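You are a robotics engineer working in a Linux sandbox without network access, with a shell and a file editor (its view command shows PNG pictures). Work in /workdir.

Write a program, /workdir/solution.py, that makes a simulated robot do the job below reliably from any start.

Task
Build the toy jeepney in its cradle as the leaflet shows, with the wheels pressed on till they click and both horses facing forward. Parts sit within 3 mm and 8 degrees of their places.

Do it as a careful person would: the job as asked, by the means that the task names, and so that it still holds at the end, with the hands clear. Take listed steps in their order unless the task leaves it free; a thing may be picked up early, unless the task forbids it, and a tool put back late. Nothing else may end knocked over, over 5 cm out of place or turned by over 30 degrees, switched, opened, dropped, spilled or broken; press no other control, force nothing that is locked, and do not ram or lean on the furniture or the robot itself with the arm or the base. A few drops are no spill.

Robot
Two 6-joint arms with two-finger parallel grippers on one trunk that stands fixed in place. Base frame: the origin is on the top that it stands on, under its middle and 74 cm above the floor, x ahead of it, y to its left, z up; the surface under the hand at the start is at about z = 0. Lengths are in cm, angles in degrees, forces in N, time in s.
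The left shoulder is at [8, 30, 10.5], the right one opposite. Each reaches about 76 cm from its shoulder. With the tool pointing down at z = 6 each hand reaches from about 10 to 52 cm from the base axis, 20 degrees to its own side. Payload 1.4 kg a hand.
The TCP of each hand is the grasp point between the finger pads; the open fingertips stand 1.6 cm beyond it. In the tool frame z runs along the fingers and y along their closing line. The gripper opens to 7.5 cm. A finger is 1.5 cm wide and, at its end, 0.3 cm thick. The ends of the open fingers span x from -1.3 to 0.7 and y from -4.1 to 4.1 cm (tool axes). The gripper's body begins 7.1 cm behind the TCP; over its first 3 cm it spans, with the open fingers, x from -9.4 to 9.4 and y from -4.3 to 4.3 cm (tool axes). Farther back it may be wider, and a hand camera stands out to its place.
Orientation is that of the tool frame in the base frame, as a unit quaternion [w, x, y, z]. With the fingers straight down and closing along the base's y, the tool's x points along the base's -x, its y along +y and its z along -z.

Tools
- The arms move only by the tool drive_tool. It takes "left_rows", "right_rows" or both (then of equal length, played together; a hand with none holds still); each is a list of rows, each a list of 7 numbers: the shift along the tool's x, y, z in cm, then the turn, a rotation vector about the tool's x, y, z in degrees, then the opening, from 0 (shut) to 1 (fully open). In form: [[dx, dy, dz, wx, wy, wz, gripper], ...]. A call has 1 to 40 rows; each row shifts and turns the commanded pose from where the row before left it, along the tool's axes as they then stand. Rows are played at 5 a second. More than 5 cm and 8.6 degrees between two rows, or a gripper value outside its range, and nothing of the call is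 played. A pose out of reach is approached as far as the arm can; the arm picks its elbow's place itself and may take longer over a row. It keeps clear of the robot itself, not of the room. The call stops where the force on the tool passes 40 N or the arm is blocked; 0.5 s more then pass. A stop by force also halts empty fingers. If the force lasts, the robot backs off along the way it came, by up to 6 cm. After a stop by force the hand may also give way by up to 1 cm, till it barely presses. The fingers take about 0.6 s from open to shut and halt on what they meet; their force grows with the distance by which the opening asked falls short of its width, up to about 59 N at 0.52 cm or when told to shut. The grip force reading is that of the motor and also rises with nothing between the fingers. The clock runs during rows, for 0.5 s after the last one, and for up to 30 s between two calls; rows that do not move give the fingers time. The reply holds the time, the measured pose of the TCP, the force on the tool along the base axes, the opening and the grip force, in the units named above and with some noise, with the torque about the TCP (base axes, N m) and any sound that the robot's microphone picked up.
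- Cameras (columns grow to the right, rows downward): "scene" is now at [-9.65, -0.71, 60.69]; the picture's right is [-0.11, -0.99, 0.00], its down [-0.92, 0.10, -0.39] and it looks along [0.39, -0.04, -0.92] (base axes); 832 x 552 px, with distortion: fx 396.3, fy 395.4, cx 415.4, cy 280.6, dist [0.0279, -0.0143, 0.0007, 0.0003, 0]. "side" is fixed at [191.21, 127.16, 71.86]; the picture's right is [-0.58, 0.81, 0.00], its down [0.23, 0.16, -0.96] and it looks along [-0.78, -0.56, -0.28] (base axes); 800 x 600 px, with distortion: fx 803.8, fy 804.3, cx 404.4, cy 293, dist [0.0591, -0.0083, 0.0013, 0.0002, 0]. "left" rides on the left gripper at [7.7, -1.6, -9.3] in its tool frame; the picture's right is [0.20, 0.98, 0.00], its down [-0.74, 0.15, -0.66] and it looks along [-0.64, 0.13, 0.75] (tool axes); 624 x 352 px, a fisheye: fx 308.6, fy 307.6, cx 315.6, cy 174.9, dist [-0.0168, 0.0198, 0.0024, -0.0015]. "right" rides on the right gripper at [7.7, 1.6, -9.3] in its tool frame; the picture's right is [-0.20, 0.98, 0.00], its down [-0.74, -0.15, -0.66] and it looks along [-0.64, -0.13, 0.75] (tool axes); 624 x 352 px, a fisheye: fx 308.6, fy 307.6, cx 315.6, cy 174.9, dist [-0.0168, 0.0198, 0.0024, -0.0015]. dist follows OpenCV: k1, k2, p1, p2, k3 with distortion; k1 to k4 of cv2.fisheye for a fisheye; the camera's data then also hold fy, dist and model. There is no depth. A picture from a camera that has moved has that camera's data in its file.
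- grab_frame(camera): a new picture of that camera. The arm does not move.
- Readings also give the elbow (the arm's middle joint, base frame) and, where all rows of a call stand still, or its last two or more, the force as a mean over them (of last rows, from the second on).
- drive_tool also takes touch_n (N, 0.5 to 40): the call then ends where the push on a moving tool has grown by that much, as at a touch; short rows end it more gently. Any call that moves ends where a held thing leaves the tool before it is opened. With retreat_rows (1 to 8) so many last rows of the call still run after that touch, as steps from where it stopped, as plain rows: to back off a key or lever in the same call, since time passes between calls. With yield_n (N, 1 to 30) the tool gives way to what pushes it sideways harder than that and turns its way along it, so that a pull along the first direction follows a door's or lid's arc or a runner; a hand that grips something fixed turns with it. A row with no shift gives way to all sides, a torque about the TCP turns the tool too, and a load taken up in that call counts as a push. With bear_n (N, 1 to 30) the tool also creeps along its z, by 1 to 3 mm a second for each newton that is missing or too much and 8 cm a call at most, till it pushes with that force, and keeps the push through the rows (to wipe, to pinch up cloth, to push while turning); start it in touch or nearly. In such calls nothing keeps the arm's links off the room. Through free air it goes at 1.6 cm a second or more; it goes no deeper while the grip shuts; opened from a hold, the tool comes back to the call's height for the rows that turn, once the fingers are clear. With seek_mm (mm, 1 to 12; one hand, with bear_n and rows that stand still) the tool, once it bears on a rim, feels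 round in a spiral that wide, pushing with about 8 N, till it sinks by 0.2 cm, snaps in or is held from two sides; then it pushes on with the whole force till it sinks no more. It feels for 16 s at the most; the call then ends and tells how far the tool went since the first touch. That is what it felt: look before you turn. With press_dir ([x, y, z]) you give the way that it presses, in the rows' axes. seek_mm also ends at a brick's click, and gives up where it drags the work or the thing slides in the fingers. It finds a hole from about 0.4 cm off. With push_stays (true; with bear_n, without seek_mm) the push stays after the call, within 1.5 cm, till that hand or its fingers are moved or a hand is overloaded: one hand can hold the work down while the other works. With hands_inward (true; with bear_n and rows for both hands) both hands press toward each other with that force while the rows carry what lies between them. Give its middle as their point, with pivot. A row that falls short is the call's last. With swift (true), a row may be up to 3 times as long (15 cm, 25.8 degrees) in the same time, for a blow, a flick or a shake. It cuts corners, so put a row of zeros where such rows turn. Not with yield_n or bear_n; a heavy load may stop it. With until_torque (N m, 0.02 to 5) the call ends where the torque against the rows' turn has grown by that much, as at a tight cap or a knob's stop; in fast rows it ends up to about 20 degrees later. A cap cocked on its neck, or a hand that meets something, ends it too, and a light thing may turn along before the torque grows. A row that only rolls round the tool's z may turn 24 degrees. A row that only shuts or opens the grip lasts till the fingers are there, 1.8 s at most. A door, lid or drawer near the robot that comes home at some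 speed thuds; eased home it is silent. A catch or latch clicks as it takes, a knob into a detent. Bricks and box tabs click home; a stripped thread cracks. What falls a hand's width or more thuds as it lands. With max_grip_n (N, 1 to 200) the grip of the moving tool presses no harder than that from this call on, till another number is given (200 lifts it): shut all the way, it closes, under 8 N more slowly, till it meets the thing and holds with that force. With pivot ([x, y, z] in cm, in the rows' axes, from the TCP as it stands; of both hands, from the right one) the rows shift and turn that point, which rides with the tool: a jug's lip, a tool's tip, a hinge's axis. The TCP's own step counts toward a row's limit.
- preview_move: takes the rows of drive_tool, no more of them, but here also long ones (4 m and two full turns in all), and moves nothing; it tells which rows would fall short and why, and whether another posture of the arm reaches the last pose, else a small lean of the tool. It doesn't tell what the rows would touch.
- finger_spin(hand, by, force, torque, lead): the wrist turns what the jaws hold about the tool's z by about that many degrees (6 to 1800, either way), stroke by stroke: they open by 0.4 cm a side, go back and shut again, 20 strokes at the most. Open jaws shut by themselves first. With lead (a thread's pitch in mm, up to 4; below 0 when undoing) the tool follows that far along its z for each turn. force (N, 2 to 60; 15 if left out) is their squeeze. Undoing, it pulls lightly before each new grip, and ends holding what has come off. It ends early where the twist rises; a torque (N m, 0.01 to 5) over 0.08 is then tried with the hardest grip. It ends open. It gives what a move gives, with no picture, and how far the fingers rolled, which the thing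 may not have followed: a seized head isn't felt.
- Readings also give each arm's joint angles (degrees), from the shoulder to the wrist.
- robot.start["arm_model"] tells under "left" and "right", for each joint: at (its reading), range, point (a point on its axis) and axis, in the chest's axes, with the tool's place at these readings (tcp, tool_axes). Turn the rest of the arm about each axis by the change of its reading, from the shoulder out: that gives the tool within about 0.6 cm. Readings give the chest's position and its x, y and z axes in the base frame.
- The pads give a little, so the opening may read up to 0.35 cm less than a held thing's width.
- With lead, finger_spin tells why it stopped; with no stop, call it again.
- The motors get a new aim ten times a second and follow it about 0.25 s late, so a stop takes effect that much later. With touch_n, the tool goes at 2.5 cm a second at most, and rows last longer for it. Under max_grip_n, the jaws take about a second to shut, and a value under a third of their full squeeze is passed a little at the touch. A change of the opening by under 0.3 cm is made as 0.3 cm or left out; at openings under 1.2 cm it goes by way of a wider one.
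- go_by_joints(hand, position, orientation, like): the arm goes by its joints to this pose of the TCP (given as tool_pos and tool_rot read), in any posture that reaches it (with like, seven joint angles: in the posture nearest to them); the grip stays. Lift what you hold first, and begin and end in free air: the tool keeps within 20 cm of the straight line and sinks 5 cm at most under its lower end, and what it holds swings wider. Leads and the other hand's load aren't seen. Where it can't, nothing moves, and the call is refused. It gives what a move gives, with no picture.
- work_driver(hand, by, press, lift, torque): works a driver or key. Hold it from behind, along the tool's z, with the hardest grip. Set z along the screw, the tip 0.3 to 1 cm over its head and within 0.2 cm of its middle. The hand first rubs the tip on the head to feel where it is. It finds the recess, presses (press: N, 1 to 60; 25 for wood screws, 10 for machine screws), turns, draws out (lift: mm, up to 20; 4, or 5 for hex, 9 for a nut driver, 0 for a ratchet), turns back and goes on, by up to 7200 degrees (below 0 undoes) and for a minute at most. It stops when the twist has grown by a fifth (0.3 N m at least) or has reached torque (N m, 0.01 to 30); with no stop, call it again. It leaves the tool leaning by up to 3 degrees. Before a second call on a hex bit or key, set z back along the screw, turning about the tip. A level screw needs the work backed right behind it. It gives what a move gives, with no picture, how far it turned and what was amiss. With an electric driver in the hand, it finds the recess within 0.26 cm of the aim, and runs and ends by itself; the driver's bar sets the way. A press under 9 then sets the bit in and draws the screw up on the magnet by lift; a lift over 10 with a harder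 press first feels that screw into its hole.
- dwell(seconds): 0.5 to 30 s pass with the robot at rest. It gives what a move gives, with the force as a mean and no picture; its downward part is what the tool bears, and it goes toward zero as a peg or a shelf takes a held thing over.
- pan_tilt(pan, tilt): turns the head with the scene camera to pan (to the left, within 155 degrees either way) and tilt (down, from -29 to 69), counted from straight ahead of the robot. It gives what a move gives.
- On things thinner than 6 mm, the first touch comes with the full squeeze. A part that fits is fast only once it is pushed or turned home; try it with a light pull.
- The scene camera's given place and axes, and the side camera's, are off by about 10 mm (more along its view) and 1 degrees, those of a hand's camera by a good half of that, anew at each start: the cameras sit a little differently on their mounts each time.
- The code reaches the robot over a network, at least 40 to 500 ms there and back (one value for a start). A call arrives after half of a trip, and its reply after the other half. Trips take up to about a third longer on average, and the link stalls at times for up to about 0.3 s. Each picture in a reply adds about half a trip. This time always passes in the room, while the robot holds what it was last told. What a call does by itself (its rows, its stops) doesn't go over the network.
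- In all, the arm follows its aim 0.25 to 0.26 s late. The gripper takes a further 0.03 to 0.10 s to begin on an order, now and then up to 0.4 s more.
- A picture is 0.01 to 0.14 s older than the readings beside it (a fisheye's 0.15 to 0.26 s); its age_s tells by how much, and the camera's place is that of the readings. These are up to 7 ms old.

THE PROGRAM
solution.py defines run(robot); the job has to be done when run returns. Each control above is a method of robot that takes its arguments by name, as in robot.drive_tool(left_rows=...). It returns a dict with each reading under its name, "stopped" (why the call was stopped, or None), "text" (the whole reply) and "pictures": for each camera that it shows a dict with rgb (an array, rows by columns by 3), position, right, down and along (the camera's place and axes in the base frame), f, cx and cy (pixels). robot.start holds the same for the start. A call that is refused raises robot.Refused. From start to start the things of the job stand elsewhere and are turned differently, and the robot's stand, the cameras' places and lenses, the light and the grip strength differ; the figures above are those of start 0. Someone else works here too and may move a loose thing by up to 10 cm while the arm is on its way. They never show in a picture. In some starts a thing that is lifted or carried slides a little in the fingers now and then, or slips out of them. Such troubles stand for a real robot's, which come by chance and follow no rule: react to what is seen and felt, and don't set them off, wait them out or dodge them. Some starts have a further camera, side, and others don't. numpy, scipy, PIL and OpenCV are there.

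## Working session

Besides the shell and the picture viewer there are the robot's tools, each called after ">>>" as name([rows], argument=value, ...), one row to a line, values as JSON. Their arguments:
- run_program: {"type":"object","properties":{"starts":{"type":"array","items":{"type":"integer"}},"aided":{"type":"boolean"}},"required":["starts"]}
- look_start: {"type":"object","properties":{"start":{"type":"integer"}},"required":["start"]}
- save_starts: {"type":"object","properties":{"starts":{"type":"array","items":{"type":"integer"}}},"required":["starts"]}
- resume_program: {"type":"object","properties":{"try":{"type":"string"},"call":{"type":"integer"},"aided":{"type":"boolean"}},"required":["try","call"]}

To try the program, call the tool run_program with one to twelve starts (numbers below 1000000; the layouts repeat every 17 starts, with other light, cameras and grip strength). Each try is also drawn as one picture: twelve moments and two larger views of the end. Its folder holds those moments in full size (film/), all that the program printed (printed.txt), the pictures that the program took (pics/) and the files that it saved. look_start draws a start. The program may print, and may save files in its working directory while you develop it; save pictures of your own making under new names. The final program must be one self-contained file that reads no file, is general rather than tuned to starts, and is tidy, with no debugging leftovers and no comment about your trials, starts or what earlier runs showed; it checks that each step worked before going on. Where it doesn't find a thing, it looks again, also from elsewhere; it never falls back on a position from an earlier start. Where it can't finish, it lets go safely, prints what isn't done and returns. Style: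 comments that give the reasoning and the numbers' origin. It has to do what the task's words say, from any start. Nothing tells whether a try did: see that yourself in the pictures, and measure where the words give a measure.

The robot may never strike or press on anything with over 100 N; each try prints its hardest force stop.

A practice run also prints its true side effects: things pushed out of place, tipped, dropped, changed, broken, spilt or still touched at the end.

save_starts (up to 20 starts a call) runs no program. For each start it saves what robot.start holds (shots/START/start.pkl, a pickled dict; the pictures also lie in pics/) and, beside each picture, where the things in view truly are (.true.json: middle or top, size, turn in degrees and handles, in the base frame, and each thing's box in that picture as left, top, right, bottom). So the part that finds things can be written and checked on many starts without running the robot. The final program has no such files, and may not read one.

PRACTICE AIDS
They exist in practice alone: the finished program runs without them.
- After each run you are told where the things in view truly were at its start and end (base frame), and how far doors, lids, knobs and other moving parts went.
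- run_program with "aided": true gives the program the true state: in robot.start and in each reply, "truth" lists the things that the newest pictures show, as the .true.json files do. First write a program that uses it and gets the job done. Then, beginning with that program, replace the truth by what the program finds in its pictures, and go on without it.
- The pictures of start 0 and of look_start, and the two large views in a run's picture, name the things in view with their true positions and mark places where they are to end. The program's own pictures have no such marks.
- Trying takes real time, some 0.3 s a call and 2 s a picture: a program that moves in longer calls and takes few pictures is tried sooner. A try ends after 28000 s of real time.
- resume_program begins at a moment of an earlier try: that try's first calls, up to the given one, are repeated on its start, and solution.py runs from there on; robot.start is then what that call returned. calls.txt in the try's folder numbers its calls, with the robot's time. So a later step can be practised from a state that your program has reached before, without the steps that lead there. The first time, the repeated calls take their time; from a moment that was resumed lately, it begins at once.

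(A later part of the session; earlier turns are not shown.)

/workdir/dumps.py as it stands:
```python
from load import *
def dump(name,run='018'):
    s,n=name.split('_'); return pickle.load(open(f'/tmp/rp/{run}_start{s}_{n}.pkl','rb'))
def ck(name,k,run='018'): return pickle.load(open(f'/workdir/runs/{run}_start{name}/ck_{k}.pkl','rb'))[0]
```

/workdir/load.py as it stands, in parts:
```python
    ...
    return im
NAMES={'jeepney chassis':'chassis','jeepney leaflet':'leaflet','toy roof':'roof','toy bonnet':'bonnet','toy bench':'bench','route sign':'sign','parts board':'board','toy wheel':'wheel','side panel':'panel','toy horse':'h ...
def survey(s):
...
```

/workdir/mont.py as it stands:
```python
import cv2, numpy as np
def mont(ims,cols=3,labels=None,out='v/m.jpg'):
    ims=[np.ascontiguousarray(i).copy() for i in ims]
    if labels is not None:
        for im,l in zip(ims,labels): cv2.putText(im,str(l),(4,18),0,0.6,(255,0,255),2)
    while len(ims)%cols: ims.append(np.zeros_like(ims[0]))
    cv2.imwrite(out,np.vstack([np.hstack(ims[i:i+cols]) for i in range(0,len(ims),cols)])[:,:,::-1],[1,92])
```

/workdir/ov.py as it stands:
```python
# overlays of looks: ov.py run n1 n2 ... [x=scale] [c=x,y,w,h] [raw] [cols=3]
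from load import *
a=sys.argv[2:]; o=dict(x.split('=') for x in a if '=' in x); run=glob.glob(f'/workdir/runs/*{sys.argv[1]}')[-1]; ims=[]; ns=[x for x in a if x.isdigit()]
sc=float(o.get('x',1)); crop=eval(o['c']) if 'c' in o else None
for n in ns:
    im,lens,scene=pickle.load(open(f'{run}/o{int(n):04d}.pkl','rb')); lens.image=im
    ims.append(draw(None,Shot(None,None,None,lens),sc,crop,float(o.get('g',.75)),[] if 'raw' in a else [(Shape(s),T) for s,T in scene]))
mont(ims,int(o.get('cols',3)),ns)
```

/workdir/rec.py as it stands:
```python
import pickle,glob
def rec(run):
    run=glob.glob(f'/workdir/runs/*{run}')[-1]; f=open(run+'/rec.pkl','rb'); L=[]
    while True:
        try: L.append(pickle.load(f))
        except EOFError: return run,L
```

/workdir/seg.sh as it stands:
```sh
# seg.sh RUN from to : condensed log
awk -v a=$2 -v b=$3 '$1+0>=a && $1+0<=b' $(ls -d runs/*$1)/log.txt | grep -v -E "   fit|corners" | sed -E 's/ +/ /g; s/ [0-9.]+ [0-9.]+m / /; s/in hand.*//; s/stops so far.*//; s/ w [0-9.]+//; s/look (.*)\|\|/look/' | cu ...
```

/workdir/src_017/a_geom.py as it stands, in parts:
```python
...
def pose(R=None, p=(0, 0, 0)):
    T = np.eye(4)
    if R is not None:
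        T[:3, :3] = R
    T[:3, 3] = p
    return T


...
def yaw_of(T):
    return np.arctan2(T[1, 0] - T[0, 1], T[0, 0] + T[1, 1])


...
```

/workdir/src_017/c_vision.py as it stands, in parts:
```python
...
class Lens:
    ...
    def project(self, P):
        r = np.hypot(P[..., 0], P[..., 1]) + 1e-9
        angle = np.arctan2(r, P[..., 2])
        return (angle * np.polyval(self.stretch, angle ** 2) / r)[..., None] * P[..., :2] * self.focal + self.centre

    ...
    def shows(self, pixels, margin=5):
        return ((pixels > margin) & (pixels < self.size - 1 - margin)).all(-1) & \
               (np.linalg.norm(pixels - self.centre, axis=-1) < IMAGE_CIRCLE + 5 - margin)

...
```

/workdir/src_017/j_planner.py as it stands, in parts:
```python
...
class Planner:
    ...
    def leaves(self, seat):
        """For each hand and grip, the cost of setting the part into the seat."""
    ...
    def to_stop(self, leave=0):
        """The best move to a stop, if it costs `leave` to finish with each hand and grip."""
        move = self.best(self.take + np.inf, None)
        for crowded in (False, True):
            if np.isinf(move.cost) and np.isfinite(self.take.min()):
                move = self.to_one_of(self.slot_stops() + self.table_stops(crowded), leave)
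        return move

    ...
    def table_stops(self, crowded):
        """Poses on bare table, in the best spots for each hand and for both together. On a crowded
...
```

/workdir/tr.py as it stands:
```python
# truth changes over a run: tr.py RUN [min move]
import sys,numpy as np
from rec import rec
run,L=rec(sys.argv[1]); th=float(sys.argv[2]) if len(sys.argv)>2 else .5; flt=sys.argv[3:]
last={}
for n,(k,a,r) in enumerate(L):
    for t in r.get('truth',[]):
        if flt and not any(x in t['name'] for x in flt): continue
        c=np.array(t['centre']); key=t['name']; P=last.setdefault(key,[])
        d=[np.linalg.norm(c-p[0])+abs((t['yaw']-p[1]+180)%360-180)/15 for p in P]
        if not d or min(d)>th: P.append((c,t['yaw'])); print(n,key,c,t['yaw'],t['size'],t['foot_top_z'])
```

```bash
cd /workdir; grep -E "^ *(250|376|378|380|384) .*look" runs/018_start144/log.txt | cut -c1-260; bash seg.sh 018_start128 466 515 200 | grep -v -E "CHECKP|NOWAY|exits"; python tr.py 018_start128 0.4 horse | cut -c1-100
```

```text
 250  445.8  31.7m   look hand 0.57/0.2/786, chassis! 0.30/0.8/208, horse 0.45/3.6/71, right board 0.73/2.1/506, sign 0.93/0.7/101 || true -13.8 -31.2 1.1 yaw 153 err -4.88 2.17 2.09
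 376  649.8  42.0m   look hand 0.89/0.3/544, chassis 0.38/1.3/305, horse! 0.01/0.0/44 || true -13.8 -31.2 1.1 yaw 153 err -5.07 2.04 2.07
 378  651.9  42.1m   look hand 0.92/0.7/767, chassis! 0.33/0.7/274, horse! 0.03/0.9/56, right board 0.83/0.8/683 || true -13.8 -31.2 1.1 yaw 153 err -5.08 2.05 2.07
 380  654.0  42.2m   look hand 0.90/0.8/771, chassis 0.37/0.6/231, horse! 0.04/0.3/67, right board 0.86/0.8/672 || true -13.8 -31.2 1.1 yaw 153 err -5.08 2.06 2.06
 384  660.1  42.4m   look hand 0.90/0.7/773, chassis! 0.32/1.3/261, horse! 0.07/2.2/61, right board 0.85/1.4/670 || true -13.8 -31.2 1.1 yaw 153 err -5.09 2.06 2.06
 466 l rows 3 lag 0.07 0.40 0.51 | 0.0 -0.1 -0.3 F 3 -0 11 
 466 seated -0.05 -0.09 0.12 | -0.1 0.0 0.0 
 467 l rows 2 lag 0.01 0.46 0.43 | -0.1 -0.2 -0.1 F -4 1 5 
 468 l rows 2 lag -0.05 0.45 0.37 | -0.4 -0.5 0.2 F -4 -1 2 
 468 seated -0.06 -0.01 0.15 | -0.3 0.3 0.2 
 469 l rows 8 lag 0.14 0.21 0.06 | 0.0 -0.0 0.3 F 0 -0 -2 
 470 look true -10.9 -1.7 10.0 yaw -1 err 0.12 0.14 -0.03
 470 LEFT horse 0.05 -0.06 0.12 | -0.8 -0.0 -0.0
 470 MOVE horse left cost 5.4 grip -0.59 0.00 2.68 | 0.0 150.0 0.0 skew 7 0 -4 to bonnet
 471 l rows 18 lag -0.19 -0.05 0.51 | 0.1 -0.2 -0.4 F -6 0 0 
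 472 look true 4.6 24.1 2.6 yaw 90 err 0.03 0.18 -0.09
 473 l rows 2 lag -0.26 -0.12 0.45 | 0.3 0.0 -0.2 F -8 -0 -2 
 474 l rows 4 lag -0.17 -0.04 0.39 | 0.3 0.4 0.2 F -11 -1 -2 
 475 look true 4.6 24.1 2.6 yaw 90 err 0.06 0.21 -0.09
 476 l rows 5 lag -0.09 -0.03 0.45 | 0.3 0.5 -0.1 F -1 -1 0 
 477 l rows 2 lag 0.02 0.04 0.46 | 0.1 0.4 0.0 F -9 -1 -1 
 477 gripped 0.48 of 0.58 off -0.18 -0.08 -0.05 | 0.2 0.0 0.1
 478 l rows 4 lag 0.02 0.21 0.40 | 0.0 0.4 -0.0 F -10 -1 -1 
 479 look true 4.5 24.2 4.2 yaw 90 err 0.14 0.14 -0.25
 480 l rows 17 lag -0.07 0.28 0.16 | 0.1 -0.5 0.2 F 3 1 1 
 481 look true -11.0 1.4 13.0 yaw -1 err 0.22 0.11 -0.27
 482 l rows 5 lag 0.16 0.16 0.13 | 0.2 0.2 -0.2 F 1 1 0 
 483 look true -10.7 1.8 11.3 yaw -1 err -0.00 0.08 0.02
 484 l rows 3 lag 0.03 0.14 0.17 | -0.0 -0.7 0.2 F 3 0 2 
 485 l rows 2 lag -0.08 0.19 0.06 | -0.2 -0.6 0.3 F 4 -1 1 
 486 l rows 2 lag 0.20 0.15 0.06 | -0.0 -0.1 -0.1 F -5 -0 -3 
 486 hover 0.26 0.04 1.19 | 0.3 -0.5 -0.2 
 487 l rows 8 lag 0.17 0.19 0.12 | -0.0 0.2 -0.2 F 3 0 2 
 487 peck -0.04 -0.05 0.31 | 0.1 -0.3 -0.2 aim 0.00 0.00 0.00 
 488 l rows 3 lag 0.25 0.23 0.30 | -0.2 0.1 -0.3 F -3 -0 4 
 488 seated -0.03 -0.04 0.17 | -0.1 0.0 -0.2 
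 489 l rows 3 lag 0.36 0.30 0.45 | 0.1 0.4 -0.2 F 0 2 11 
 489 seated 0.03 -0.07 0.14 | 0.2 -0.2 0.2 
 490 l rows 2 lag 0.38 0.35 0.29 | 0.1 0.4 0.0 F -5 0 6 heard: thud
 491 l rows 2 lag 0.36 0.29 0.21 | -0.1 0.3 0.2 F -3 -2 4 
 491 seated 0.02 0.04 0.16 | -0.3 0.1 0.0 
 492 l rows 8 lag 0.04 0.14 0.08 | 0.2 -0.1 0.2 F 0 -0 -3 
 493 look true -10.7 1.6 10.0 yaw -1 err 0.10 0.15 -0.05
 493 LEFT horse 0.04 0.06 0.12 | 0.2 1.2 1.0
 494 l rows 12 lag 0.32 -0.01 0.17 | -0.1 0.2 0.2 F 2 1 1 
 495 look true -8.8 -0.1 6.8 yaw -1 err -0.12 0.05 -0.08
 495 LEFT bonnet -0.10 -0.01 -0.06 | 0.4 0.1 -1.2
 496 l rows 6 lag 0.55 -0.05 0.15 | 0.1 -0.1 -0.3 F -6 3 -4 
 497 look true 3.3 0.1 11.9 yaw 0 err 0.05 -0.09 -0.09
 497 LEFT roof 0.04 -0.01 -0.04 | 0.4 0.5 -0.5
 498 l rows 24 lag -0.27 0.10 0.20 | 0.4 -0.3 -0.7 F 3 -1 2 
 499 look true 3.3 0.1 11.9 yaw 0 err -0.02 -0.03 0.02
 499 LEFT roof -0.02 0.04 0.06 | 0.0 0.1 -0.2
 500 l rows 9 lag -0.29 0.03 0.12 | -0.5 0.4 -0.4 F 1 -1 1 
 501 look true -3.7 -0.1 12.9 yaw 180 err -0.02 0.15 -0.07
 501 LEFT sign 0.14 -0.08 0.09 | 2.0 0.7 -179.8
 502 l rows 5 lag -0.29 -0.14 0.18 | 0.2 0.4 -0.0 F 2 0 3 
 503 look true -10.7 1.6 10.0 yaw -1 err -0.05 -3.22 -0.15
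 503 LEFT horse 0.05 -0.06 0.00 | -0.0 0.0 -0.0
 504 l rows 8 lag -0.09 0.03 0.25 | 0.6 0.1 0.2 F 2 0 2 
 505 look true -10.7 1.6 10.0 yaw -1 err -0.05 -3.22 -0.16
 505 LEFT horse 0.05 -0.06 0.00 | 0.0 0.0 -0.0
 506 l rows 10 lag -0.03 0.23 0.23 | -0.0 -0.2 0.1 F 2 0 1 
 507 look true -10.7 1.6 10.0 yaw -1 err -0.05 -3.22 -0.16
 507 LEFT horse 0.05 -0.06 -0.00 | 0.0 0.0 -0.0
 507 WRONG horse
 508 l rows 16 lag -0.24 -0.03 0.24 | -0.1 0.3 -0.6 F -2 -0 -3 
 509 look true -8.8 -0.1 6.8 yaw -1 err -0.14 0.03 -0.02
 510 l rows 15 lag -0.10 0.20 0.18 | 0.1 -0.3 0.5 F -3 1 -2 
 511 look true -8.8 -0.1 6.8 yaw -1 err -0.13 0.03 -0.02
 512 l rows 15 lag -0.30 0.07 0.15 | -0.1 -0.1 -0.2 F 2 1 0 
 513 look true -8.8 -0.1 6.8 yaw -1 err -0.13 0.04 -0.02
 514 l rows 18 lag 0.03 0.09 0.23 | 0.1 -0.3 0.1 F -0 -1 -0 
 515 look true -8.8 -0.1 6.8 yaw -1 err -0.14 0.04 -0.02
0 toy horse [63.5 34.2  2.6] 45.0 [3.0, 0.8, 3.6] [0.8, 4.4]
0 toy horse [37.2  0.7  2.6] -116.0 [3.0, 0.8, 3.6] [0.8, 4.4]
455 toy horse [37.1  0.7  3.8] -117.0 [3.0, 0.8, 3.6] [2.0, 5.6]
457 toy horse [34.3 26.8 12.8] -46.0 [3.0, 0.8, 3.6] [11.0, 14.7]
459 toy horse [34.5 26.8 10.9] -46.0 [3.0, 0.8, 3.6] [9.1, 12.7]
464 toy horse [34.4 26.9 10.1] -46.0 [3.0, 0.8, 3.6] [8.3, 12.0]
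478 toy horse [63.6 34.3  4.2] 45.0 [3.0, 0.8, 3.6] [2.4, 6.0]
480 toy horse [36.5 29.2 13. ] -46.0 [3.0, 0.8, 3.6] [11.2, 14.8]
482 toy horse [37.  29.2 11.3] -46.0 [3.0, 0.8, 3.6] [9.3, 13.3]
484 toy horse [36.7 29.1 10.8] -46.0 [3.0, 0.8, 3.6] [9.0, 12.6]
487 toy horse [36.7 29.1 10.1] -46.0 [3.0, 0.8, 3.6] [8.3, 11.9]
490 toy horse [26.  34.2  2.3] 140.0 [3.0, 0.8, 3.6] [0.3, 4.3]
491 toy horse [21.5 37.7  1.6] -38.0 [3.0, 0.8, 3.6] [-0.5, 3.6]
```

```bash
cd /workdir; python - <<'E'
from rec import rec
import numpy as np
run,L=rec('018_start128')
for n in range(483,494):
    k,a,r=L[n]
    print(n,k[:5],r.get('left_tool_pos'),r.get('left_ft_force'),[(t['name'][-6:],t['centre'],t['yaw'],t['foot_top_z']) for t in r.get('truth',[]) if any(x in t['name'] for x in('horse','bonnet','chassis'))], list(r['pictures']))
for n in (488,489,490): print(np.round(L[n][1]['left_rows'],2))
print(L[490][2]['left_joint angles'])
E
python ov.py 018_start128 483 493 cols=2
```

```text
483 grab_ None None [(' horse', [37.0, 29.2, 11.3], -46.0, [9.3, 13.3]), (' horse', [34.4, 26.9, 10.0], -46.0, [8.2, 11.8]), ('bonnet', [37.0, 26.6, 6.8], -46.0, [4.8, 8.8]), ('hassis', [43.3, 20.4, 3.8], -45.0, [2.0, 5.6])] ['left']
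484 drive [36.68, 29.16, 11.58] [3.4, 0.0, 1.9] [(' horse', [36.7, 29.1, 10.8], -46.0, [9.0, 12.6]), (' horse', [34.4, 26.9, 10.0], -46.0, [8.2, 11.8]), ('bonnet', [37.0, 26.6, 6.8], -46.0, [4.8, 8.8]), ('hassis', [43.3, 20.4, 3.8], -45.0, [2.0, 5.6])] []
485 drive [36.7, 29.12, 11.46] [3.8, -0.9, 0.9] [(' horse', [36.7, 29.0, 10.7], -46.0, [8.9, 12.5]), (' horse', [34.4, 26.9, 10.0], -46.0, [8.2, 11.8]), ('bonnet', [37.0, 26.6, 6.8], -46.0, [4.8, 8.8]), ('hassis', [43.3, 20.4, 3.8], -45.0, [2.0, 5.6])] []
486 drive [36.96, 28.99, 11.75] [-4.8, -0.3, -2.8] [(' horse', [37.0, 29.1, 11.0], -46.0, [9.2, 12.8]), (' horse', [34.4, 26.9, 10.0], -46.0, [8.2, 11.8]), ('bonnet', [37.0, 26.6, 6.8], -46.0, [4.8, 8.8]), ('hassis', [43.3, 20.4, 3.8], -45.0, [2.0, 5.6])] []
487 drive [36.68, 29.16, 10.87] [3.1, 0.2, 1.5] [(' horse', [36.7, 29.1, 10.1], -46.0, [8.3, 11.9]), (' horse', [34.4, 26.9, 10.0], -46.0, [8.2, 11.8]), ('bonnet', [37.0, 26.6, 6.8], -46.0, [4.8, 8.8]), ('hassis', [43.3, 20.4, 3.8], -45.0, [2.0, 5.6])] []
488 drive [36.71, 29.15, 10.73] [-2.8, -0.2, 3.8] [(' horse', [36.7, 29.1, 10.0], -46.0, [8.2, 11.8]), (' horse', [34.4, 26.9, 10.0], -46.0, [8.2, 11.8]), ('bonnet', [37.0, 26.6, 6.8], -46.0, [4.8, 8.8]), ('hassis', [43.3, 20.4, 3.8], -45.0, [2.0, 5.6])] []
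489 drive [36.71, 29.1, 10.7] [0.2, 1.5, 11.2] [(' horse', [36.7, 29.1, 10.0], -46.0, [8.2, 11.8]), (' horse', [34.4, 26.9, 10.0], -46.0, [8.2, 11.8]), ('bonnet', [37.0, 26.6, 6.8], -46.0, [4.8, 8.8]), ('hassis', [43.3, 20.4, 3.8], -45.0, [2.0, 5.6])] []
490 drive [36.79, 29.06, 10.68] [-4.7, 0.2, 5.5] [(' horse', [36.8, 29.1, 10.0], -46.0, [8.2, 11.8]), (' horse', [26.0, 34.2, 2.3], 140.0, [0.3, 4.3]), ('bonnet', [37.0, 26.6, 6.8], -46.0, [4.8, 8.8]), ('hassis', [43.3, 20.4, 3.8], -45.0, [2.0, 5.6])] []
491 drive [36.81, 29.19, 10.72] [-3.2, -2.2, 3.9] [(' horse', [36.8, 29.1, 10.0], -46.0, [8.2, 11.8]), (' horse', [21.5, 37.7, 1.6], -38.0, [-0.5, 3.6]), ('bonnet', [37.0, 26.6, 6.8], -46.0, [4.8, 8.8]), ('hassis', [43.3, 20.4, 3.8], -45.0, [2.0, 5.6])] []
492 drive [35.33, 31.05, 14.35] [0.5, -0.2, -2.9] [(' horse', [36.8, 29.1, 10.0], -46.0, [8.2, 11.8]), (' horse', [21.5, 37.7, 1.6], -38.0, [-0.5, 3.6]), ('bonnet', [37.0, 26.6, 6.8], -46.0, [4.8, 8.8]), ('hassis', [43.3, 20.4, 3.8], -45.0, [2.0, 5.6])] []
493 grab_ None None [(' horse', [36.8, 29.1, 10.0], -46.0, [8.2, 11.8]), (' horse', [21.5, 37.7, 1.6], -38.0, [-0.5, 3.6]), ('bonnet', [37.0, 26.6, 6.8], -46.0, [4.8, 8.8]), ('hassis', [43.3, 20.4, 3.8], -45.0, [2.0, 5.6])] ['left']
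[[ 0.06  0.03  0.15 -0.01  0.15 -0.09  0.  ]
 [ 0.06  0.03  0.15 -0.01  0.15 -0.09  0.  ]
 [ 0.    0.    0.    0.    0.    0.    0.  ]]
[[ 0.05  0.02  0.1  -0.07 -0.02 -0.05  0.  ]
 [ 0.05  0.02  0.1  -0.07 -0.02 -0.05  0.  ]
 [ 0.    0.    0.    0.    0.    0.    0.  ]]
[[-0.04  0.07 -0.1   0.27  0.22  0.11  0.  ]
 [ 0.    0.    0.    0.    0.    0.    0.  ]]
[-5.9, -3.5, 0.0, 113.3, 50.9, 65.2, -47.2]
```

View /workdir/v/m.jpg

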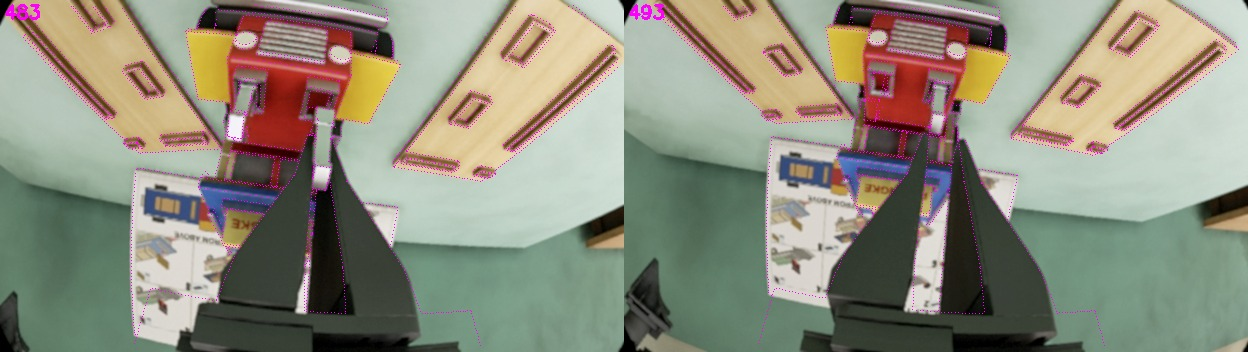

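```bash
cd /workdir; cat > t104.py <<'E'
import glob,re,collections,numpy as np,sys
S=collections.defaultdict(list)
for d in sorted(glob.glob(f'runs/{sys.argv[1]}_*/log.txt')):
    cur=None
    for l in open(d):
        w=l.split()
        if 'MOVE' in w: cur=[w[w.index('MOVE')+1]+'>'+w[-1],[],0,d[14:17]+':'+w[0]]; F=0
        elif cur and 'rows' in w and 'F' in w: F=float(w[w.index('F')+3])
        elif cur and len(w)>3 and w[3] in('peck','seated'):
            if w[3]=='peck': cur[1]=[]
            cur[1].append((float(w[6]),F))
        elif cur and 'LEFT' in w and cur[1]: S[cur[0]].append((cur[3],cur[1])); cur=None
for k,v in S.items():
    if k.startswith('wheel>ch'): continue
    print(k,len(v),'end short',np.percentile([x[1][-1][0] for x in v],[0,10,50,90,100]).round(2),'min short',np.percentile([min(y[0] for y in x[1]) for x in v],[0,10,50,90,100]).round(2),'max F',np.percentile([max(y[1] for y in x[1]) for x in v],[10,50,90,100]).round())
for k in sys.argv[2:]:
    for n,x in S[k]: print(k,n,' '.join(f'{a:.2f}({f:.0f})' for a,f in x))
E
python t104.py 018 'horse>bonnet' 'roof>chassis' 'horse>table'; grep -h "thud" runs/01[348]*/log.txt | cut -c1-150
```

```text
bench>chassis 24 end short [-0.02 -0.01  0.06  0.12  0.14] min short [-0.02 -0.01  0.05  0.11  0.14] max F [ 3.  6.  9. 13.]
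windscreen>chassis 13 end short [0.   0.01 0.03 0.2  0.35] min short [-0.01  0.    0.03  0.18  0.28] max F [ 2.  3.  7. 16.]
bonnet>table 4 end short [0.07 0.07 0.09 0.12 0.12] min short [0.07 0.07 0.09 0.12 0.12] max F [4. 5. 8. 9.]
bonnet>chassis 12 end short [-0.06 -0.02  0.02  0.08  0.39] min short [-0.06 -0.02  0.02  0.08  0.3 ] max F [0. 2. 5. 8.]
horse>board 2 end short [0.02 0.02 0.05 0.06 0.07] min short [0.02 0.02 0.05 0.06 0.07] max F [4. 6. 8. 8.]
panel>chassis 27 end short [-0.09 -0.04  0.03  0.14  0.34] min short [-0.09 -0.04  0.03  0.14  0.34] max F [ 2.  2.  6. 17.]
roof>chassis 12 end short [0.01 0.02 0.06 0.17 0.34] min short [-0.01  0.02  0.04  0.08  0.11] max F [2. 3. 5. 9.]
sign>roof 11 end short [-0.01 -0.01  0.06  0.14  0.23] min short [-0.01 -0.01  0.03  0.06  0.07] max F [3. 4. 7. 9.]
horse>bonnet 23 end short [0.02 0.05 0.09 0.16 0.16] min short [0.01 0.03 0.09 0.13 0.15] max F [ 4.  9. 14. 16.]
wheel>board 3 end short [-0.02 -0.01  0.01  0.05  0.06] min short [-0.02 -0.01  0.01  0.05  0.06] max F [3. 6. 6. 6.]
bench>table 10 end short [-0.11 -0.09  0.    0.3   0.33] min short [-0.11 -0.09 -0.    0.3   0.33] max F [ 4.  8. 16. 16.]
horse>table 4 end short [0.03 0.06 0.5  1.56 1.85] min short [0.03 0.06 0.5  1.56 1.85] max F [ 1.  4.  8. 10.]
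roof>table 7 end short [-0.14 -0.11 -0.07 -0.    0.02] min short [-0.14 -0.11 -0.07 -0.    0.02] max F [ 7. 17. 20. 22.]
sign>table 5 end short [-0.16 -0.11  0.05  0.11  0.13] min short [-0.16 -0.11  0.05  0.11  0.13] max F [11. 16. 17. 18.]
wheel>table 1 end short [0.35 0.35 0.35 0.35 0.35] min short [0.35 0.35 0.35 0.35 0.35] max F [-0. -0. -0. -0.]
horse>bonnet 124:518 0.38(2) 0.09(4) 0.06(11) 0.06(11)
horse>bonnet 124:542 0.25(1) 0.11(5) 0.06(6) 0.06(6)
horse>bonnet 127:350 0.24(1) 0.02(4) 0.02(4)
horse>bonnet 127:372 0.20(1) 0.15(6) 0.15(6)
horse>bonnet 128:448 0.30(1) 0.16(4) 0.12(11) 0.15(2)
horse>bonnet 128:470 0.31(2) 0.17(4) 0.14(11) 0.16(4)
horse>bonnet 134:390 0.36(1) 0.13(7) 0.09(12) 0.09(12)
horse>bonnet 134:416 0.32(1) 0.01(3) 0.16(-2)
horse>bonnet 134:443 0.33(1) 0.15(8) 0.12(16) 0.12(16)
horse>bonnet 135:465 0.34(1) 0.12(6) 0.08(11) 0.08(11)
horse>bonnet 135:490 0.30(2) 0.15(9) 0.10(13) 0.16(11)
horse>bonnet 137:497 0.18(2) 0.05(7) 0.05(7)
horse>bonnet 137:516 0.28(2) 0.05(11) 0.05(11)
horse>bonnet 141:403 0.32(1) 0.10(0) 0.07(9) 0.07(9)
horse>bonnet 141:424 0.38(1) 0.12(1) 0.11(6) 0.11(6)
horse>bonnet 144:353 0.37(1) 0.16(2) 0.02(6) 0.02(6)
horse>bonnet 145:420 0.19(1) 0.12(1) 0.12(1)
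horse>bonnet 145:439 0.37(2) 0.11(5) 0.09(9) 0.09(9)
horse>bonnet 146:333 0.36(1) 0.05(5) 0.05(5)
horse>bonnet 146:355 0.27(1) 0.10(14) 0.10(14)
horse>bonnet 146:376 0.20(1) 0.12(10) 0.12(10)
horse>bonnet 152:392 0.41(1) 0.11(5) 0.06(6) 0.07(3)
horse>bonnet 152:414 0.29(-0) 0.17(10) 0.13(14) 0.13(14)
roof>chassis 124:472 0.08(1) 0.03(3) 0.03(3)
roof>chassis 127:304 0.18(-4) 0.11(2) 0.11(2)
roof>chassis 128:355 0.24(6) 0.14(9) 0.08(6) 0.17(5)
roof>chassis 128:401 0.07(2) 0.34(-3)
roof>chassis 134:348 0.19(-0) 0.02(5) 0.02(5)
roof>chassis 135:419 0.09(-4) 0.05(3) 0.05(3)
roof>chassis 137:448 0.12(2) 0.05(-2) 0.10(-2)
roof>chassis 141:363 0.03(3) 0.03(3)
roof>chassis 144:307 0.21(1) -0.01(4) 0.01(-3)
roof>chassis 145:370 0.08(2) 0.04(1) 0.04(1)
roof>chassis 146:284 0.20(0) 0.06(4) 0.16(0)
roof>chassis 152:344 0.04(-4) 0.06(4)
horse>table 127:241 0.89(1) 0.88(1)
horse>table 135:320 0.78(-1) 0.59(2) 0.18(1) 0.12(5)
horse>table 144:236 1.85(2)
horse>table 152:249 0.75(-0) 0.51(3) 0.23(2) 0.06(5) 0.03(10)
 446  830.7  69.1m l rows 8  lag -0.04 -0.17 0.12 | 0.0 0.0 0.2 F -1 -1 -2 w 1.3  heard: thud
 490  782.3  50.4m l rows 2  lag 0.38 0.35 0.29 | 0.1 0.4 0.0 F -5 0 6 w 0.48  heard: thud
 154  315.3  25.4m l rows 20  lag 0.00 0.00 0.00 | 0.0 0.0 0.0 F -0 3 -0 w 0.0 stopped in row 6 (left hand): the held thing left the tool; the command
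```

```bash
cd /workdir; ls runs/018_start144/o*.pkl | tail -32 | sed 's/.*\/o0//; s/.pkl//' | tr '\n' ' '; echo; awk '$1+0>=385' runs/018_start144/log.txt | grep -E "fit" | cut -c1-80 | awk '{printf "%s(%s,%s) %s %s; ",$1,$6,$7,$8,$9}' | cut -c1-1500; python ov.py 018_start144 376 386 388 391 394 397 cols=2 raw
```

```text
344 346 348 353 355 358 363 365 367 374 376 378 380 384 386 388 390 392 395 398 400 403 405 409 411 414 417 420 422 426 430 434 
386(11,1) -78 0.39/1.0; 386(41,4) 162 0.00/-0.0; 386(33,8) -1 0.00/-0.0; 386(2,4) -177 0.00/-0.0; 386(62,31) 60 0.00/-0.0; 386(42,-14) -41 0.54/1.6; 388(41,-15) 178 0.00/-0.0; 388(36,-12) -170 0.00/-0.0; 388(27,-8) 122 0.00/-0.0; 390(6,-1) -128 0.00/-0.0; 390(11,2) -70 0.39/1.1; 390(-23,-12) 34 0.00/-0.0; 390(21,2) 126 0.00/-0.0; 390(12,-30) -33 0.00/-0.0; 390(39,-16) -80 0.32/0.4; 392(-10,23) -135 0.28/0.3; 392(3,5) -48 0.00/-0.0; 392(11,0) 107 0.44/1.3; 392(38,-48) -129 0.00/-0.0; 392(28,-10) 126 0.35/0.6; 392(14,-1) 40 0.31/0.4; 395(11,3) -79 0.54/2.1; 395(-0,12) -19 0.33/0.5; 395(-5,2) -106 0.42/1.2; 395(36,7) 5 0.00/-0.0; 398(6,0) -100 0.00/-0.0; 398(12,3) -90 0.29/0.3; 398(18,5) -57 0.32/0.5; 398(20,11) 38 0.29/0.3; 400(34,22) 60 0.27/0.1; 400(33,11) 160 0.00/-0.0; 400(11,-1) -176 0.37/1.0; 400(5,-1) 30 0.00/-0.0; 400(25,13) -52 0.00/-0.0; 400(75,26) 97 0.00/-0.0; 400(30,12) -43 0.00/-0.0; 403(5,3) -61 0.00/-0.0; 403(35,16) -73 0.00/-0.0; 403(31,11) -42 0.00/-0.0; 409(4,-4) 44 0.00/-0.0; 409(19,15) 150 0.00/-0.0; 411(11,0) 106 0.50/1.5; 411(13,26) 1 0.00/-0.0; 411(-5,-0) 79 0.34/0.6; 411(3,4) -57 0.00/-0.0; 411(1,28) -39 0.00/-0.0; 414(33,23) 50 0.00/-0.0; 417(30,18) 127 0.11/-1.1; 417(35,12) 129 0.00/-0.0; 417(38,-10) 40 0.39/0.8; 417(26,14) 87 0.32/0.5; 420(16,-12) -20 0.00/-0.0; 420(35,0) 162 0.26/0.1; 420(18,-12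) -111 0.03/-2.1; 420(26,13) 32 0.29/0.2; 420(32,6) -119 0.28/0.2; 422(9,1) -88 0.40/1.1; 422(9,-1) 151 0.00/-0.0; 422(18,7) 126 0.00/-0.0; 430(0,5) 10 0.31/Traceback (most recent call last):
  File "/workdir/ov.py", line 6, in <module>
    im,lens,scene=pickle.load(open(f'{run}/o{int(n):04d}.pkl','rb')); lens.image=im
                              ~~~~^^^^^^^^^^^^^^^^^^^^^^^^^^^^^^^^^
FileNotFoundError: [Errno 2] No such file or directory: '/workdir/runs/018_start144/o0391.pkl'
```

View /workdir/v/m.jpg

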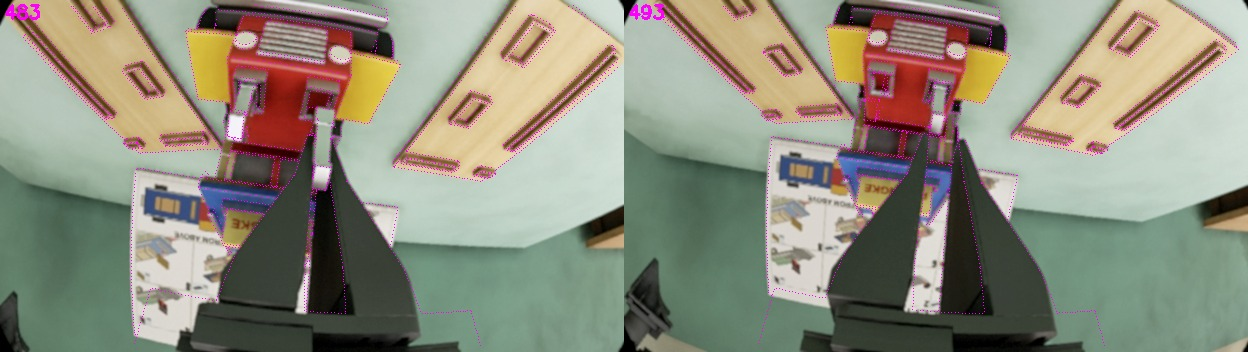

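```bash
cd /workdir; cat > zm.py <<'E'
# zm.py RUN x y z from to [r=] [x=] : crops around a place in all pictures
from load import *
from rec import rec
a=sys.argv[2:]; o=dict(x.split('=') for x in a if '=' in x); P=np.array(a[:3],float); n0,n1=map(int,a[3:5]); r_=int(o.get('r',40)); sc=float(o.get('x',3))
run,L=rec(sys.argv[1]); ims=[];ls=[]
for n in range(n0,min(n1+1,len(L))):
    for p in L[n][2].get('pictures',{}).values():
        X=np.array([p['right'],p['down'],p['along']])@(P-p['position']); l=Lens(p); u=l.project(X)
        if l.shows(u,5) and np.linalg.norm(X)<float(o.get('d',45)):
            im=cv2.getRectSubPix(p['rgb'],(2*r_,2*r_),tuple(map(float,u))); ims.append(cv2.resize(im,None,fx=sc,fy=sc,interpolation=cv2.INTER_CUBIC)); ls.append(f'{n} d{np.linalg.norm(X):.0f}')
mont(ims[:int(o.get('n',15))],int(o.get('cols',5)),ls); print(ls)
E
python zm.py 018_start144 11.4 1.1 1.1 249 440; cp v/m.jpg v/a.jpg; python zm.py 018_start128 21.5 37.7 1.6 492 560
```

```text
['250 d22', '355 d31', '358 d29', '363 d28', '376 d26', '378 d23', '380 d20', '384 d22', '386 d25', '390 d25', '392 d33', '395 d34', '398 d26', '400 d26', '403 d35', '409 d29']
['501 d41', '503 d35', '505 d28', '509 d35', '513 d40', '523 d34', '529 d25', '532 d44']
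```

View /workdir/v/a.jpg

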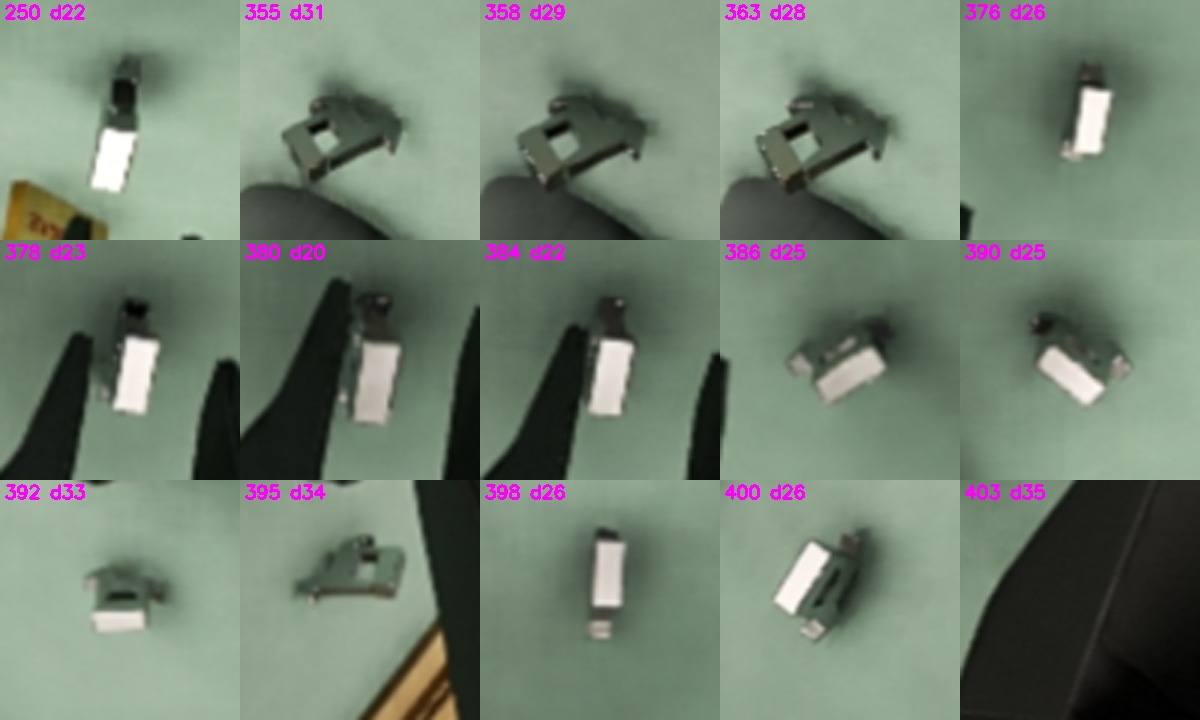

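View /workdir/v/m.jpg

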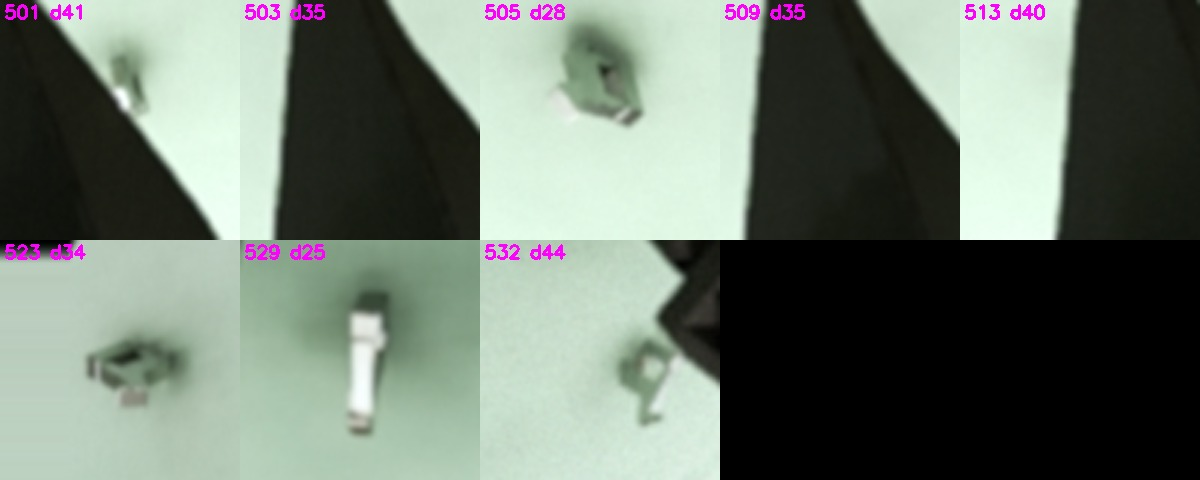

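```bash
cd /workdir; cat > t105.py <<'E'
from dumps import *
B=ck('136',10); W=B.world
for t in W.things:
    if t.known and t.holder is None: print(t.kind,t.pose[:2,3].round(1),round(yaw_of(t.pose)/DEG))
P=Planner(W,B.roof); print('take',P.take.min(1),'leave',P.leaves(B.seats[B.roof]).min(1)); t=time.time(); print(P.to_stop(P.leaves(B.seats[B.roof])).cost,time.time()-t)
print([h.parking/DEG for h in W.hands.values()],[h.links.foot for h in W.hands.values()])
for cr in (False,True): print(len(P.table_stops(cr)))
E
python t105.py; bash seg.sh 018_start136 262 290 200 | grep -v -E "CHECKP|exits"; ls -t runs/018_start136/film | head -3
```

```text
chassis [28.9 -0.7] -43
left board [36.3 18.4] -48
right board [ 14.5 -16.3] -40
leaflet [ 44.1 -24. ] -42
roof [ -9.1 -26.1] -148
sign [12.  11.9] 95
take [ inf 0.25] leave [0.24  inf]
inf 0.4376811981201172
[array([105.,   2.,  74.,  79.,   0.,   0.]), array([-90.,   2.,  74.,  79.,   0.,   0.])] [array([ 6., 30.,  0.]), array([  6., -30.,   0.])]
0
0
 262 l rows 16 lag -0.16 -0.02 -0.11 | 0.1 0.3 -0.6 F 0 -1 1 
 263 look true -4.5 -0.1 7.9 yaw 1 err 0.09 0.10 -0.15
 263 LEFT windscreen 0.02 -0.06 -0.11 | -1.5 0.4 0.3
 264 l rows 17 lag 0.06 0.24 -0.26 | 0.1 0.3 0.4 F -1 3 -1 
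 265 look true -4.5 -0.1 7.9 yaw 1 err 0.08 0.09 -0.07
 265 LEFT windscreen 0.02 -0.03 -0.02 | -0.8 0.3 0.3
 266 l rows 6 lag 0.03 0.09 -0.09 | 0.0 0.2 0.1 F -1 0 1 
 267 look true 4.2 -3.6 7.9 yaw 0 err -0.02 0.01 0.01
 267 LEFT panel -0.05 -0.05 0.04 | -0.1 0.4 -0.2
 268 l rows 5 lag 0.10 0.15 -0.16 | 0.2 -0.0 -0.3 F -5 4 -3 
 269 look true 4.1 3.5 7.9 yaw 0 err 0.12 0.06 -0.08
 269 LEFT panel 0.04 0.03 -0.05 | -0.3 0.1 -0.1
 269 SETBACK there is no way to bring the roof to its place
 270 l rows 24 lag -0.11 0.04 -0.07 | -0.1 -0.0 -0.2 F -0 3 3 
 271 r rows 40 lag -0.15 -0.04 0.03 | -0.1 0.4 -0.5 F 0 -1 2 
 272 r rows 3 lag -0.03 0.01 0.10 | -0.3 0.1 -0.3 F 0 1 1 
 273 look hand 0.86/0.4/864, right board 0.67/1.9/165 
 274 r rows 11 lag -0.06 -0.04 0.17 | -0.0 -0.2 -0.4 F -2 2 -1 
 275 look true -10.2 -44.7 1.5 yaw -105 err 0.38 1.66 -0.18
 275 SETBACK there is no way to bring the roof to its place
 276 r rows 3 lag -0.09 -0.05 0.22 | -0.1 -0.0 -0.7 F -1 1 1 
 277 look roof 0.67/1.1/1371, hand 0.83/0.2/862 
 278 r rows 16 lag -0.04 0.13 0.17 | 0.1 -0.0 0.1 F -2 0 1 
 279 look true -10.2 -44.7 1.5 yaw -105 err -0.21 0.75 -0.13
 279 SETBACK there is no way to bring the roof to its place
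 280 r rows 39 lag -0.05 0.06 0.13 | -0.0 -0.0 0.6 F -1 4 -3 
00_0s.png
01_25s.png
02_66s.png
```

```bash
cd /workdir; for a in "134 252 268" "128 290 305" "137 375 398"; do set -- $a; echo "== $1"; bash seg.sh 018_start$1 $2 $3 150 | grep -v -E "CHECKP|NOWAY|exits" | grep -E "hover|peck|seated|look|LEFT|SETB" | cut -c1-90; done
```

```text
== 134
 252 look true 4.7 -3.5 10.8 yaw 0 err -0.09 -0.06 0.03
 254 look true 4.4 -3.5 9.2 yaw 0 err -0.04 -0.09 0.01
 255 hover 0.54 0.04 1.37 | 0.0 -3.1 -0.1 
 256 peck 0.42 0.01 0.72 | -0.1 -3.0 -0.1 aim 0.00 0.00 0.00 
 257 seated 0.47 -0.09 0.68 | -0.2 -2.9 -0.1 
 258 seated 0.39 -0.06 0.42 | -0.3 -1.6 -0.2 
 259 seated 0.37 -0.05 0.21 | -0.0 -0.8 -0.1 
 260 seated 0.28 -0.26 -0.00 | -0.5 -0.7 -0.1 
 262 look true 4.6 -3.5 8.3 yaw 0 err -0.39 -0.06 -0.38
 262 LEFT panel 0.02 0.03 0.05 | 0.1 0.2 0.2
 265 look true 4.5 -3.5 8.3 yaw 0 err -0.08 -0.01 -0.09
 265 LEFT panel 0.41 0.03 0.35 | 0.5 -2.7 -0.2
 267 look true 4.5 -3.5 8.3 yaw 0 err -0.08 -0.01 -0.09
 267 LEFT panel 0.41 0.04 0.35 | 0.7 -2.7 -0.2
 267 SETBACK the panel does not sit right
== 128
 290 look true 4.3 3.5 10.9 yaw 0 err 0.04 0.00 -0.04
 292 look true 4.3 3.5 9.4 yaw 1 err 0.08 -0.01 -0.08
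 294 hover 0.45 -0.01 1.38 | -0.1 -2.9 0.2 
 295 peck 0.52 -0.06 0.96 | -0.0 -3.1 -0.0 aim 0.00 0.00 0.00 
 296 seated 0.74 -0.03 0.81 | 0.0 -3.6 -0.1 
 297 seated 0.70 0.04 0.75 | -0.0 -3.6 0.0 
 298 seated 0.06 -0.00 0.10 | -0.1 -0.8 -0.4 
 300 look true 4.2 3.6 8.3 yaw 0 err 0.01 0.01 -0.39
 300 LEFT panel 0.00 0.05 0.04 | -0.4 0.0 0.2
 302 look true 4.2 3.6 8.3 yaw 0 err 0.15 -0.01 -0.22
 302 LEFT panel 0.26 0.05 0.22 | -0.0 -2.0 -0.2
 304 look true 4.2 3.6 8.3 yaw 0 err 0.15 -0.03 -0.15
 304 LEFT panel 0.26 0.03 0.29 | 0.0 -2.4 -0.3
 304 SETBACK the panel does not sit right
== 137
 376 look true 4.1 3.4 10.7 yaw -1 err 0.02 0.08 0.26
 378 look true 4.6 3.5 9.3 yaw 0 err 0.01 0.04 0.23
 379 hover 0.52 -0.03 1.37 | -0.1 -3.1 -0.0 
 380 peck 0.56 0.00 0.75 | 0.1 -3.0 0.2 aim 0.00 0.00 0.00 
 381 seated 0.61 0.01 0.65 | 0.1 -3.3 0.1 
 382 seated 0.07 0.11 0.49 | 0.4 -1.2 0.1 
 383 seated -0.04 0.12 0.37 | 0.3 -0.3 0.1 
 387 hover 0.52 0.04 1.40 | -0.1 -3.2 -0.0 
 388 peck 0.36 0.06 0.87 | -0.3 -3.3 -0.2 aim -0.00 0.13 -0.00 
 389 seated 0.57 0.10 0.59 | 0.0 -2.9 -0.0 
 390 seated 0.09 0.19 0.44 | 0.2 -1.0 -0.1 
 391 seated 0.04 0.23 0.34 | 0.3 -0.5 -0.1 
 393 look true 4.2 3.6 8.3 yaw 0 err 0.05 -0.08 -0.17
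 393 LEFT panel 0.00 -0.07 0.27 | -0.8 1.1 0.3
 395 look true 4.2 3.6 8.3 yaw 0 err 0.05 -0.06 -0.14
 395 LEFT panel 0.21 -0.03 0.30 | -0.3 -2.6 -0.0
 397 look true 4.2 3.6 8.3 yaw 0 err 0.04 -0.08 -0.15
 397 LEFT panel 0.20 -0.06 0.28 | -0.6 -2.7 -0.1
 397 SETBACK the panel does not sit right
```

```bash
cd /workdir; for r in 124 127 128 134 135 136 137 141 144 145 146 152; do echo "$r: $(python tr.py 018_start$r 0.15 leaflet | cut -d'[' -f1,2 | sed 's/jeepney leaflet//' | tr '\n' ';')"; done; bash seg.sh 018_start134 346 372 170 | grep -v -E "CHECKP|exits" | cut -c1-170 | head -50
```

```text
124: 0  [61.1  1.2 13.3] -134.0 ;
127: 3  [60.7 -8.6 13.3] -136.0 ;
128: 0  [63.1 -1.8 13.3] -137.0 ;
134: 0  [55.3  0.7 13.3] -140.0 ;2  [54.8  1.1 13.3] -142.0 ;
135: 3  [ 60.7 -10.7  13.3] -134.0 ;
136: 0  [ 43.5 -23.8  13.3] -134.0 ;
137: 0  [60.1 36.3 13.3] -92.0 ;
141: 0  [61.1  1.2 13.3] -134.0 ;
144: 3  [60.7 -8.6 13.3] -136.0 ;
145: 0  [63.1 -1.8 13.3] -137.0 ;
146: 11  [60.7 29.9 13.3] -90.0 ;
152: 3  [ 60.7 -10.7  13.3] -134.0 ;
 346 r rows 8 lag 0.09 0.06 -0.12 | -0.1 0.1 0.1 F 1 -0 -2 
 347 look true 5.8 -37.2 1.5 yaw 21 err 0.04 -0.05 -0.09
 347 LEFT roof -0.19 -0.04 0.05 | 0.2 0.5 0.4
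 347 MOVE roof left cost 0.6 grip 0.90 0.00 2.96 | 0.0 160.0 0.0 skew 0 0 0 to chassis
 348 r rows 12 lag 0.07 -0.01 -0.13 | -0.2 0.3 -0.2 F -0 0 -2 
 348 SETBACK no free way
 348 MOVE roof left cost 2.3 grip -1.60 0.00 2.96 | 0.0 160.0 0.0 skew 0 0 0 to chassis
 349 l rows 38 lag 0.20 0.12 -0.20 | 0.3 0.3 0.4 F -0 -3 2 
 350 look true 5.8 -37.2 1.5 yaw 21 err 0.26 0.24 -0.04
 351 l rows 4 lag 0.17 0.10 -0.16 | 0.2 0.7 0.7 F -0 0 2 
 352 look true 5.8 -37.2 1.5 yaw 21 err 0.25 0.19 -0.03
 353 l rows 5 lag 0.24 0.02 -0.19 | -0.0 0.5 0.5 F -1 4 1 
 354 l rows 2 lag 0.26 0.13 -0.15 | -0.0 0.6 0.3 F -0 4 -0 
 354 gripped 3.93 of 3.86 off -0.09 -0.03 0.00 | 0.2 0.1 0.4
 355 l rows 5 lag 0.20 0.06 -0.45 | 0.2 0.4 0.4 F -1 -0 -3 
 356 look true 5.8 -37.1 2.6 yaw 21 err 0.27 0.08 0.05
 357 l rows 22 lag -0.06 0.02 -0.05 | 0.3 -0.2 0.5 F -2 0 -2 
 358 look true 3.3 0.1 14.5 yaw 1 err -0.01 -0.04 -0.08
 359 l rows 4 lag 0.06 0.00 -0.10 | 0.1 -0.1 0.6 F -2 1 -2 
 360 look true 3.4 0.0 13.0 yaw 0 err 0.05 -0.03 -0.06
 361 l rows 2 lag 0.20 0.07 -0.12 | -0.1 0.0 0.5 F 3 -1 1 
 362 l rows 2 lag 0.08 0.07 -0.21 | -0.4 -0.1 0.4 F 3 -1 1 
 363 l rows 2 lag 0.12 0.10 -0.24 | -0.4 0.1 0.0 F 0 0 -3 
 363 hover 0.06 -0.04 1.04 | 0.1 -0.3 -0.3 
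 364 l rows 8 lag 0.09 0.16 -0.14 | -0.0 -0.0 -0.0 F 1 0 -0 
 364 peck -0.07 -0.05 0.19 | 0.3 0.1 0.0 aim 0.00 0.00 0.00 
 365 l rows 3 lag 0.04 0.17 -0.06 | 0.2 0.0 0.1 F 4 -1 5 
 365 seated -0.06 0.00 0.02 | 0.1 -0.1 0.2 
 365 seated -0.06 0.00 0.02 | 0.1 -0.1 0.2 
 366 l rows 8 lag 0.30 0.03 -0.25 | 0.6 0.4 0.2 F -0 1 -2 
 367 look true 3.3 0.0 11.9 yaw 0 err 0.02 -0.03 -0.00
 367 LEFT roof -0.06 -0.03 0.04 | -0.1 0.4 0.0
 368 l rows 13 lag -0.22 0.14 -0.10 | -0.5 0.1 -0.3 F 1 1 0 
 369 look true 3.3 0.0 11.9 yaw 0 err -0.02 -0.03 -0.02
 369 LEFT roof -0.09 -0.03 0.02 | -0.1 0.2 0.0
 369 MOVE sign left cost 1.5 grip -0.00 -0.40 2.51 | -116.4 116.4 20.5 skew 0 0 0 to roof
 370 l rows 7 lag -0.18 0.27 -0.08 | -1.1 -0.1 0.7 F 3 -1 2 
 371 look true -19.3 -1.2 1.3 yaw 190 err 0.04 -0.10 -0.02
 372 l rows 4 lag -0.17 0.29 0.03 | -0.6 -0.2 0.4 F 1 -2 1 
```

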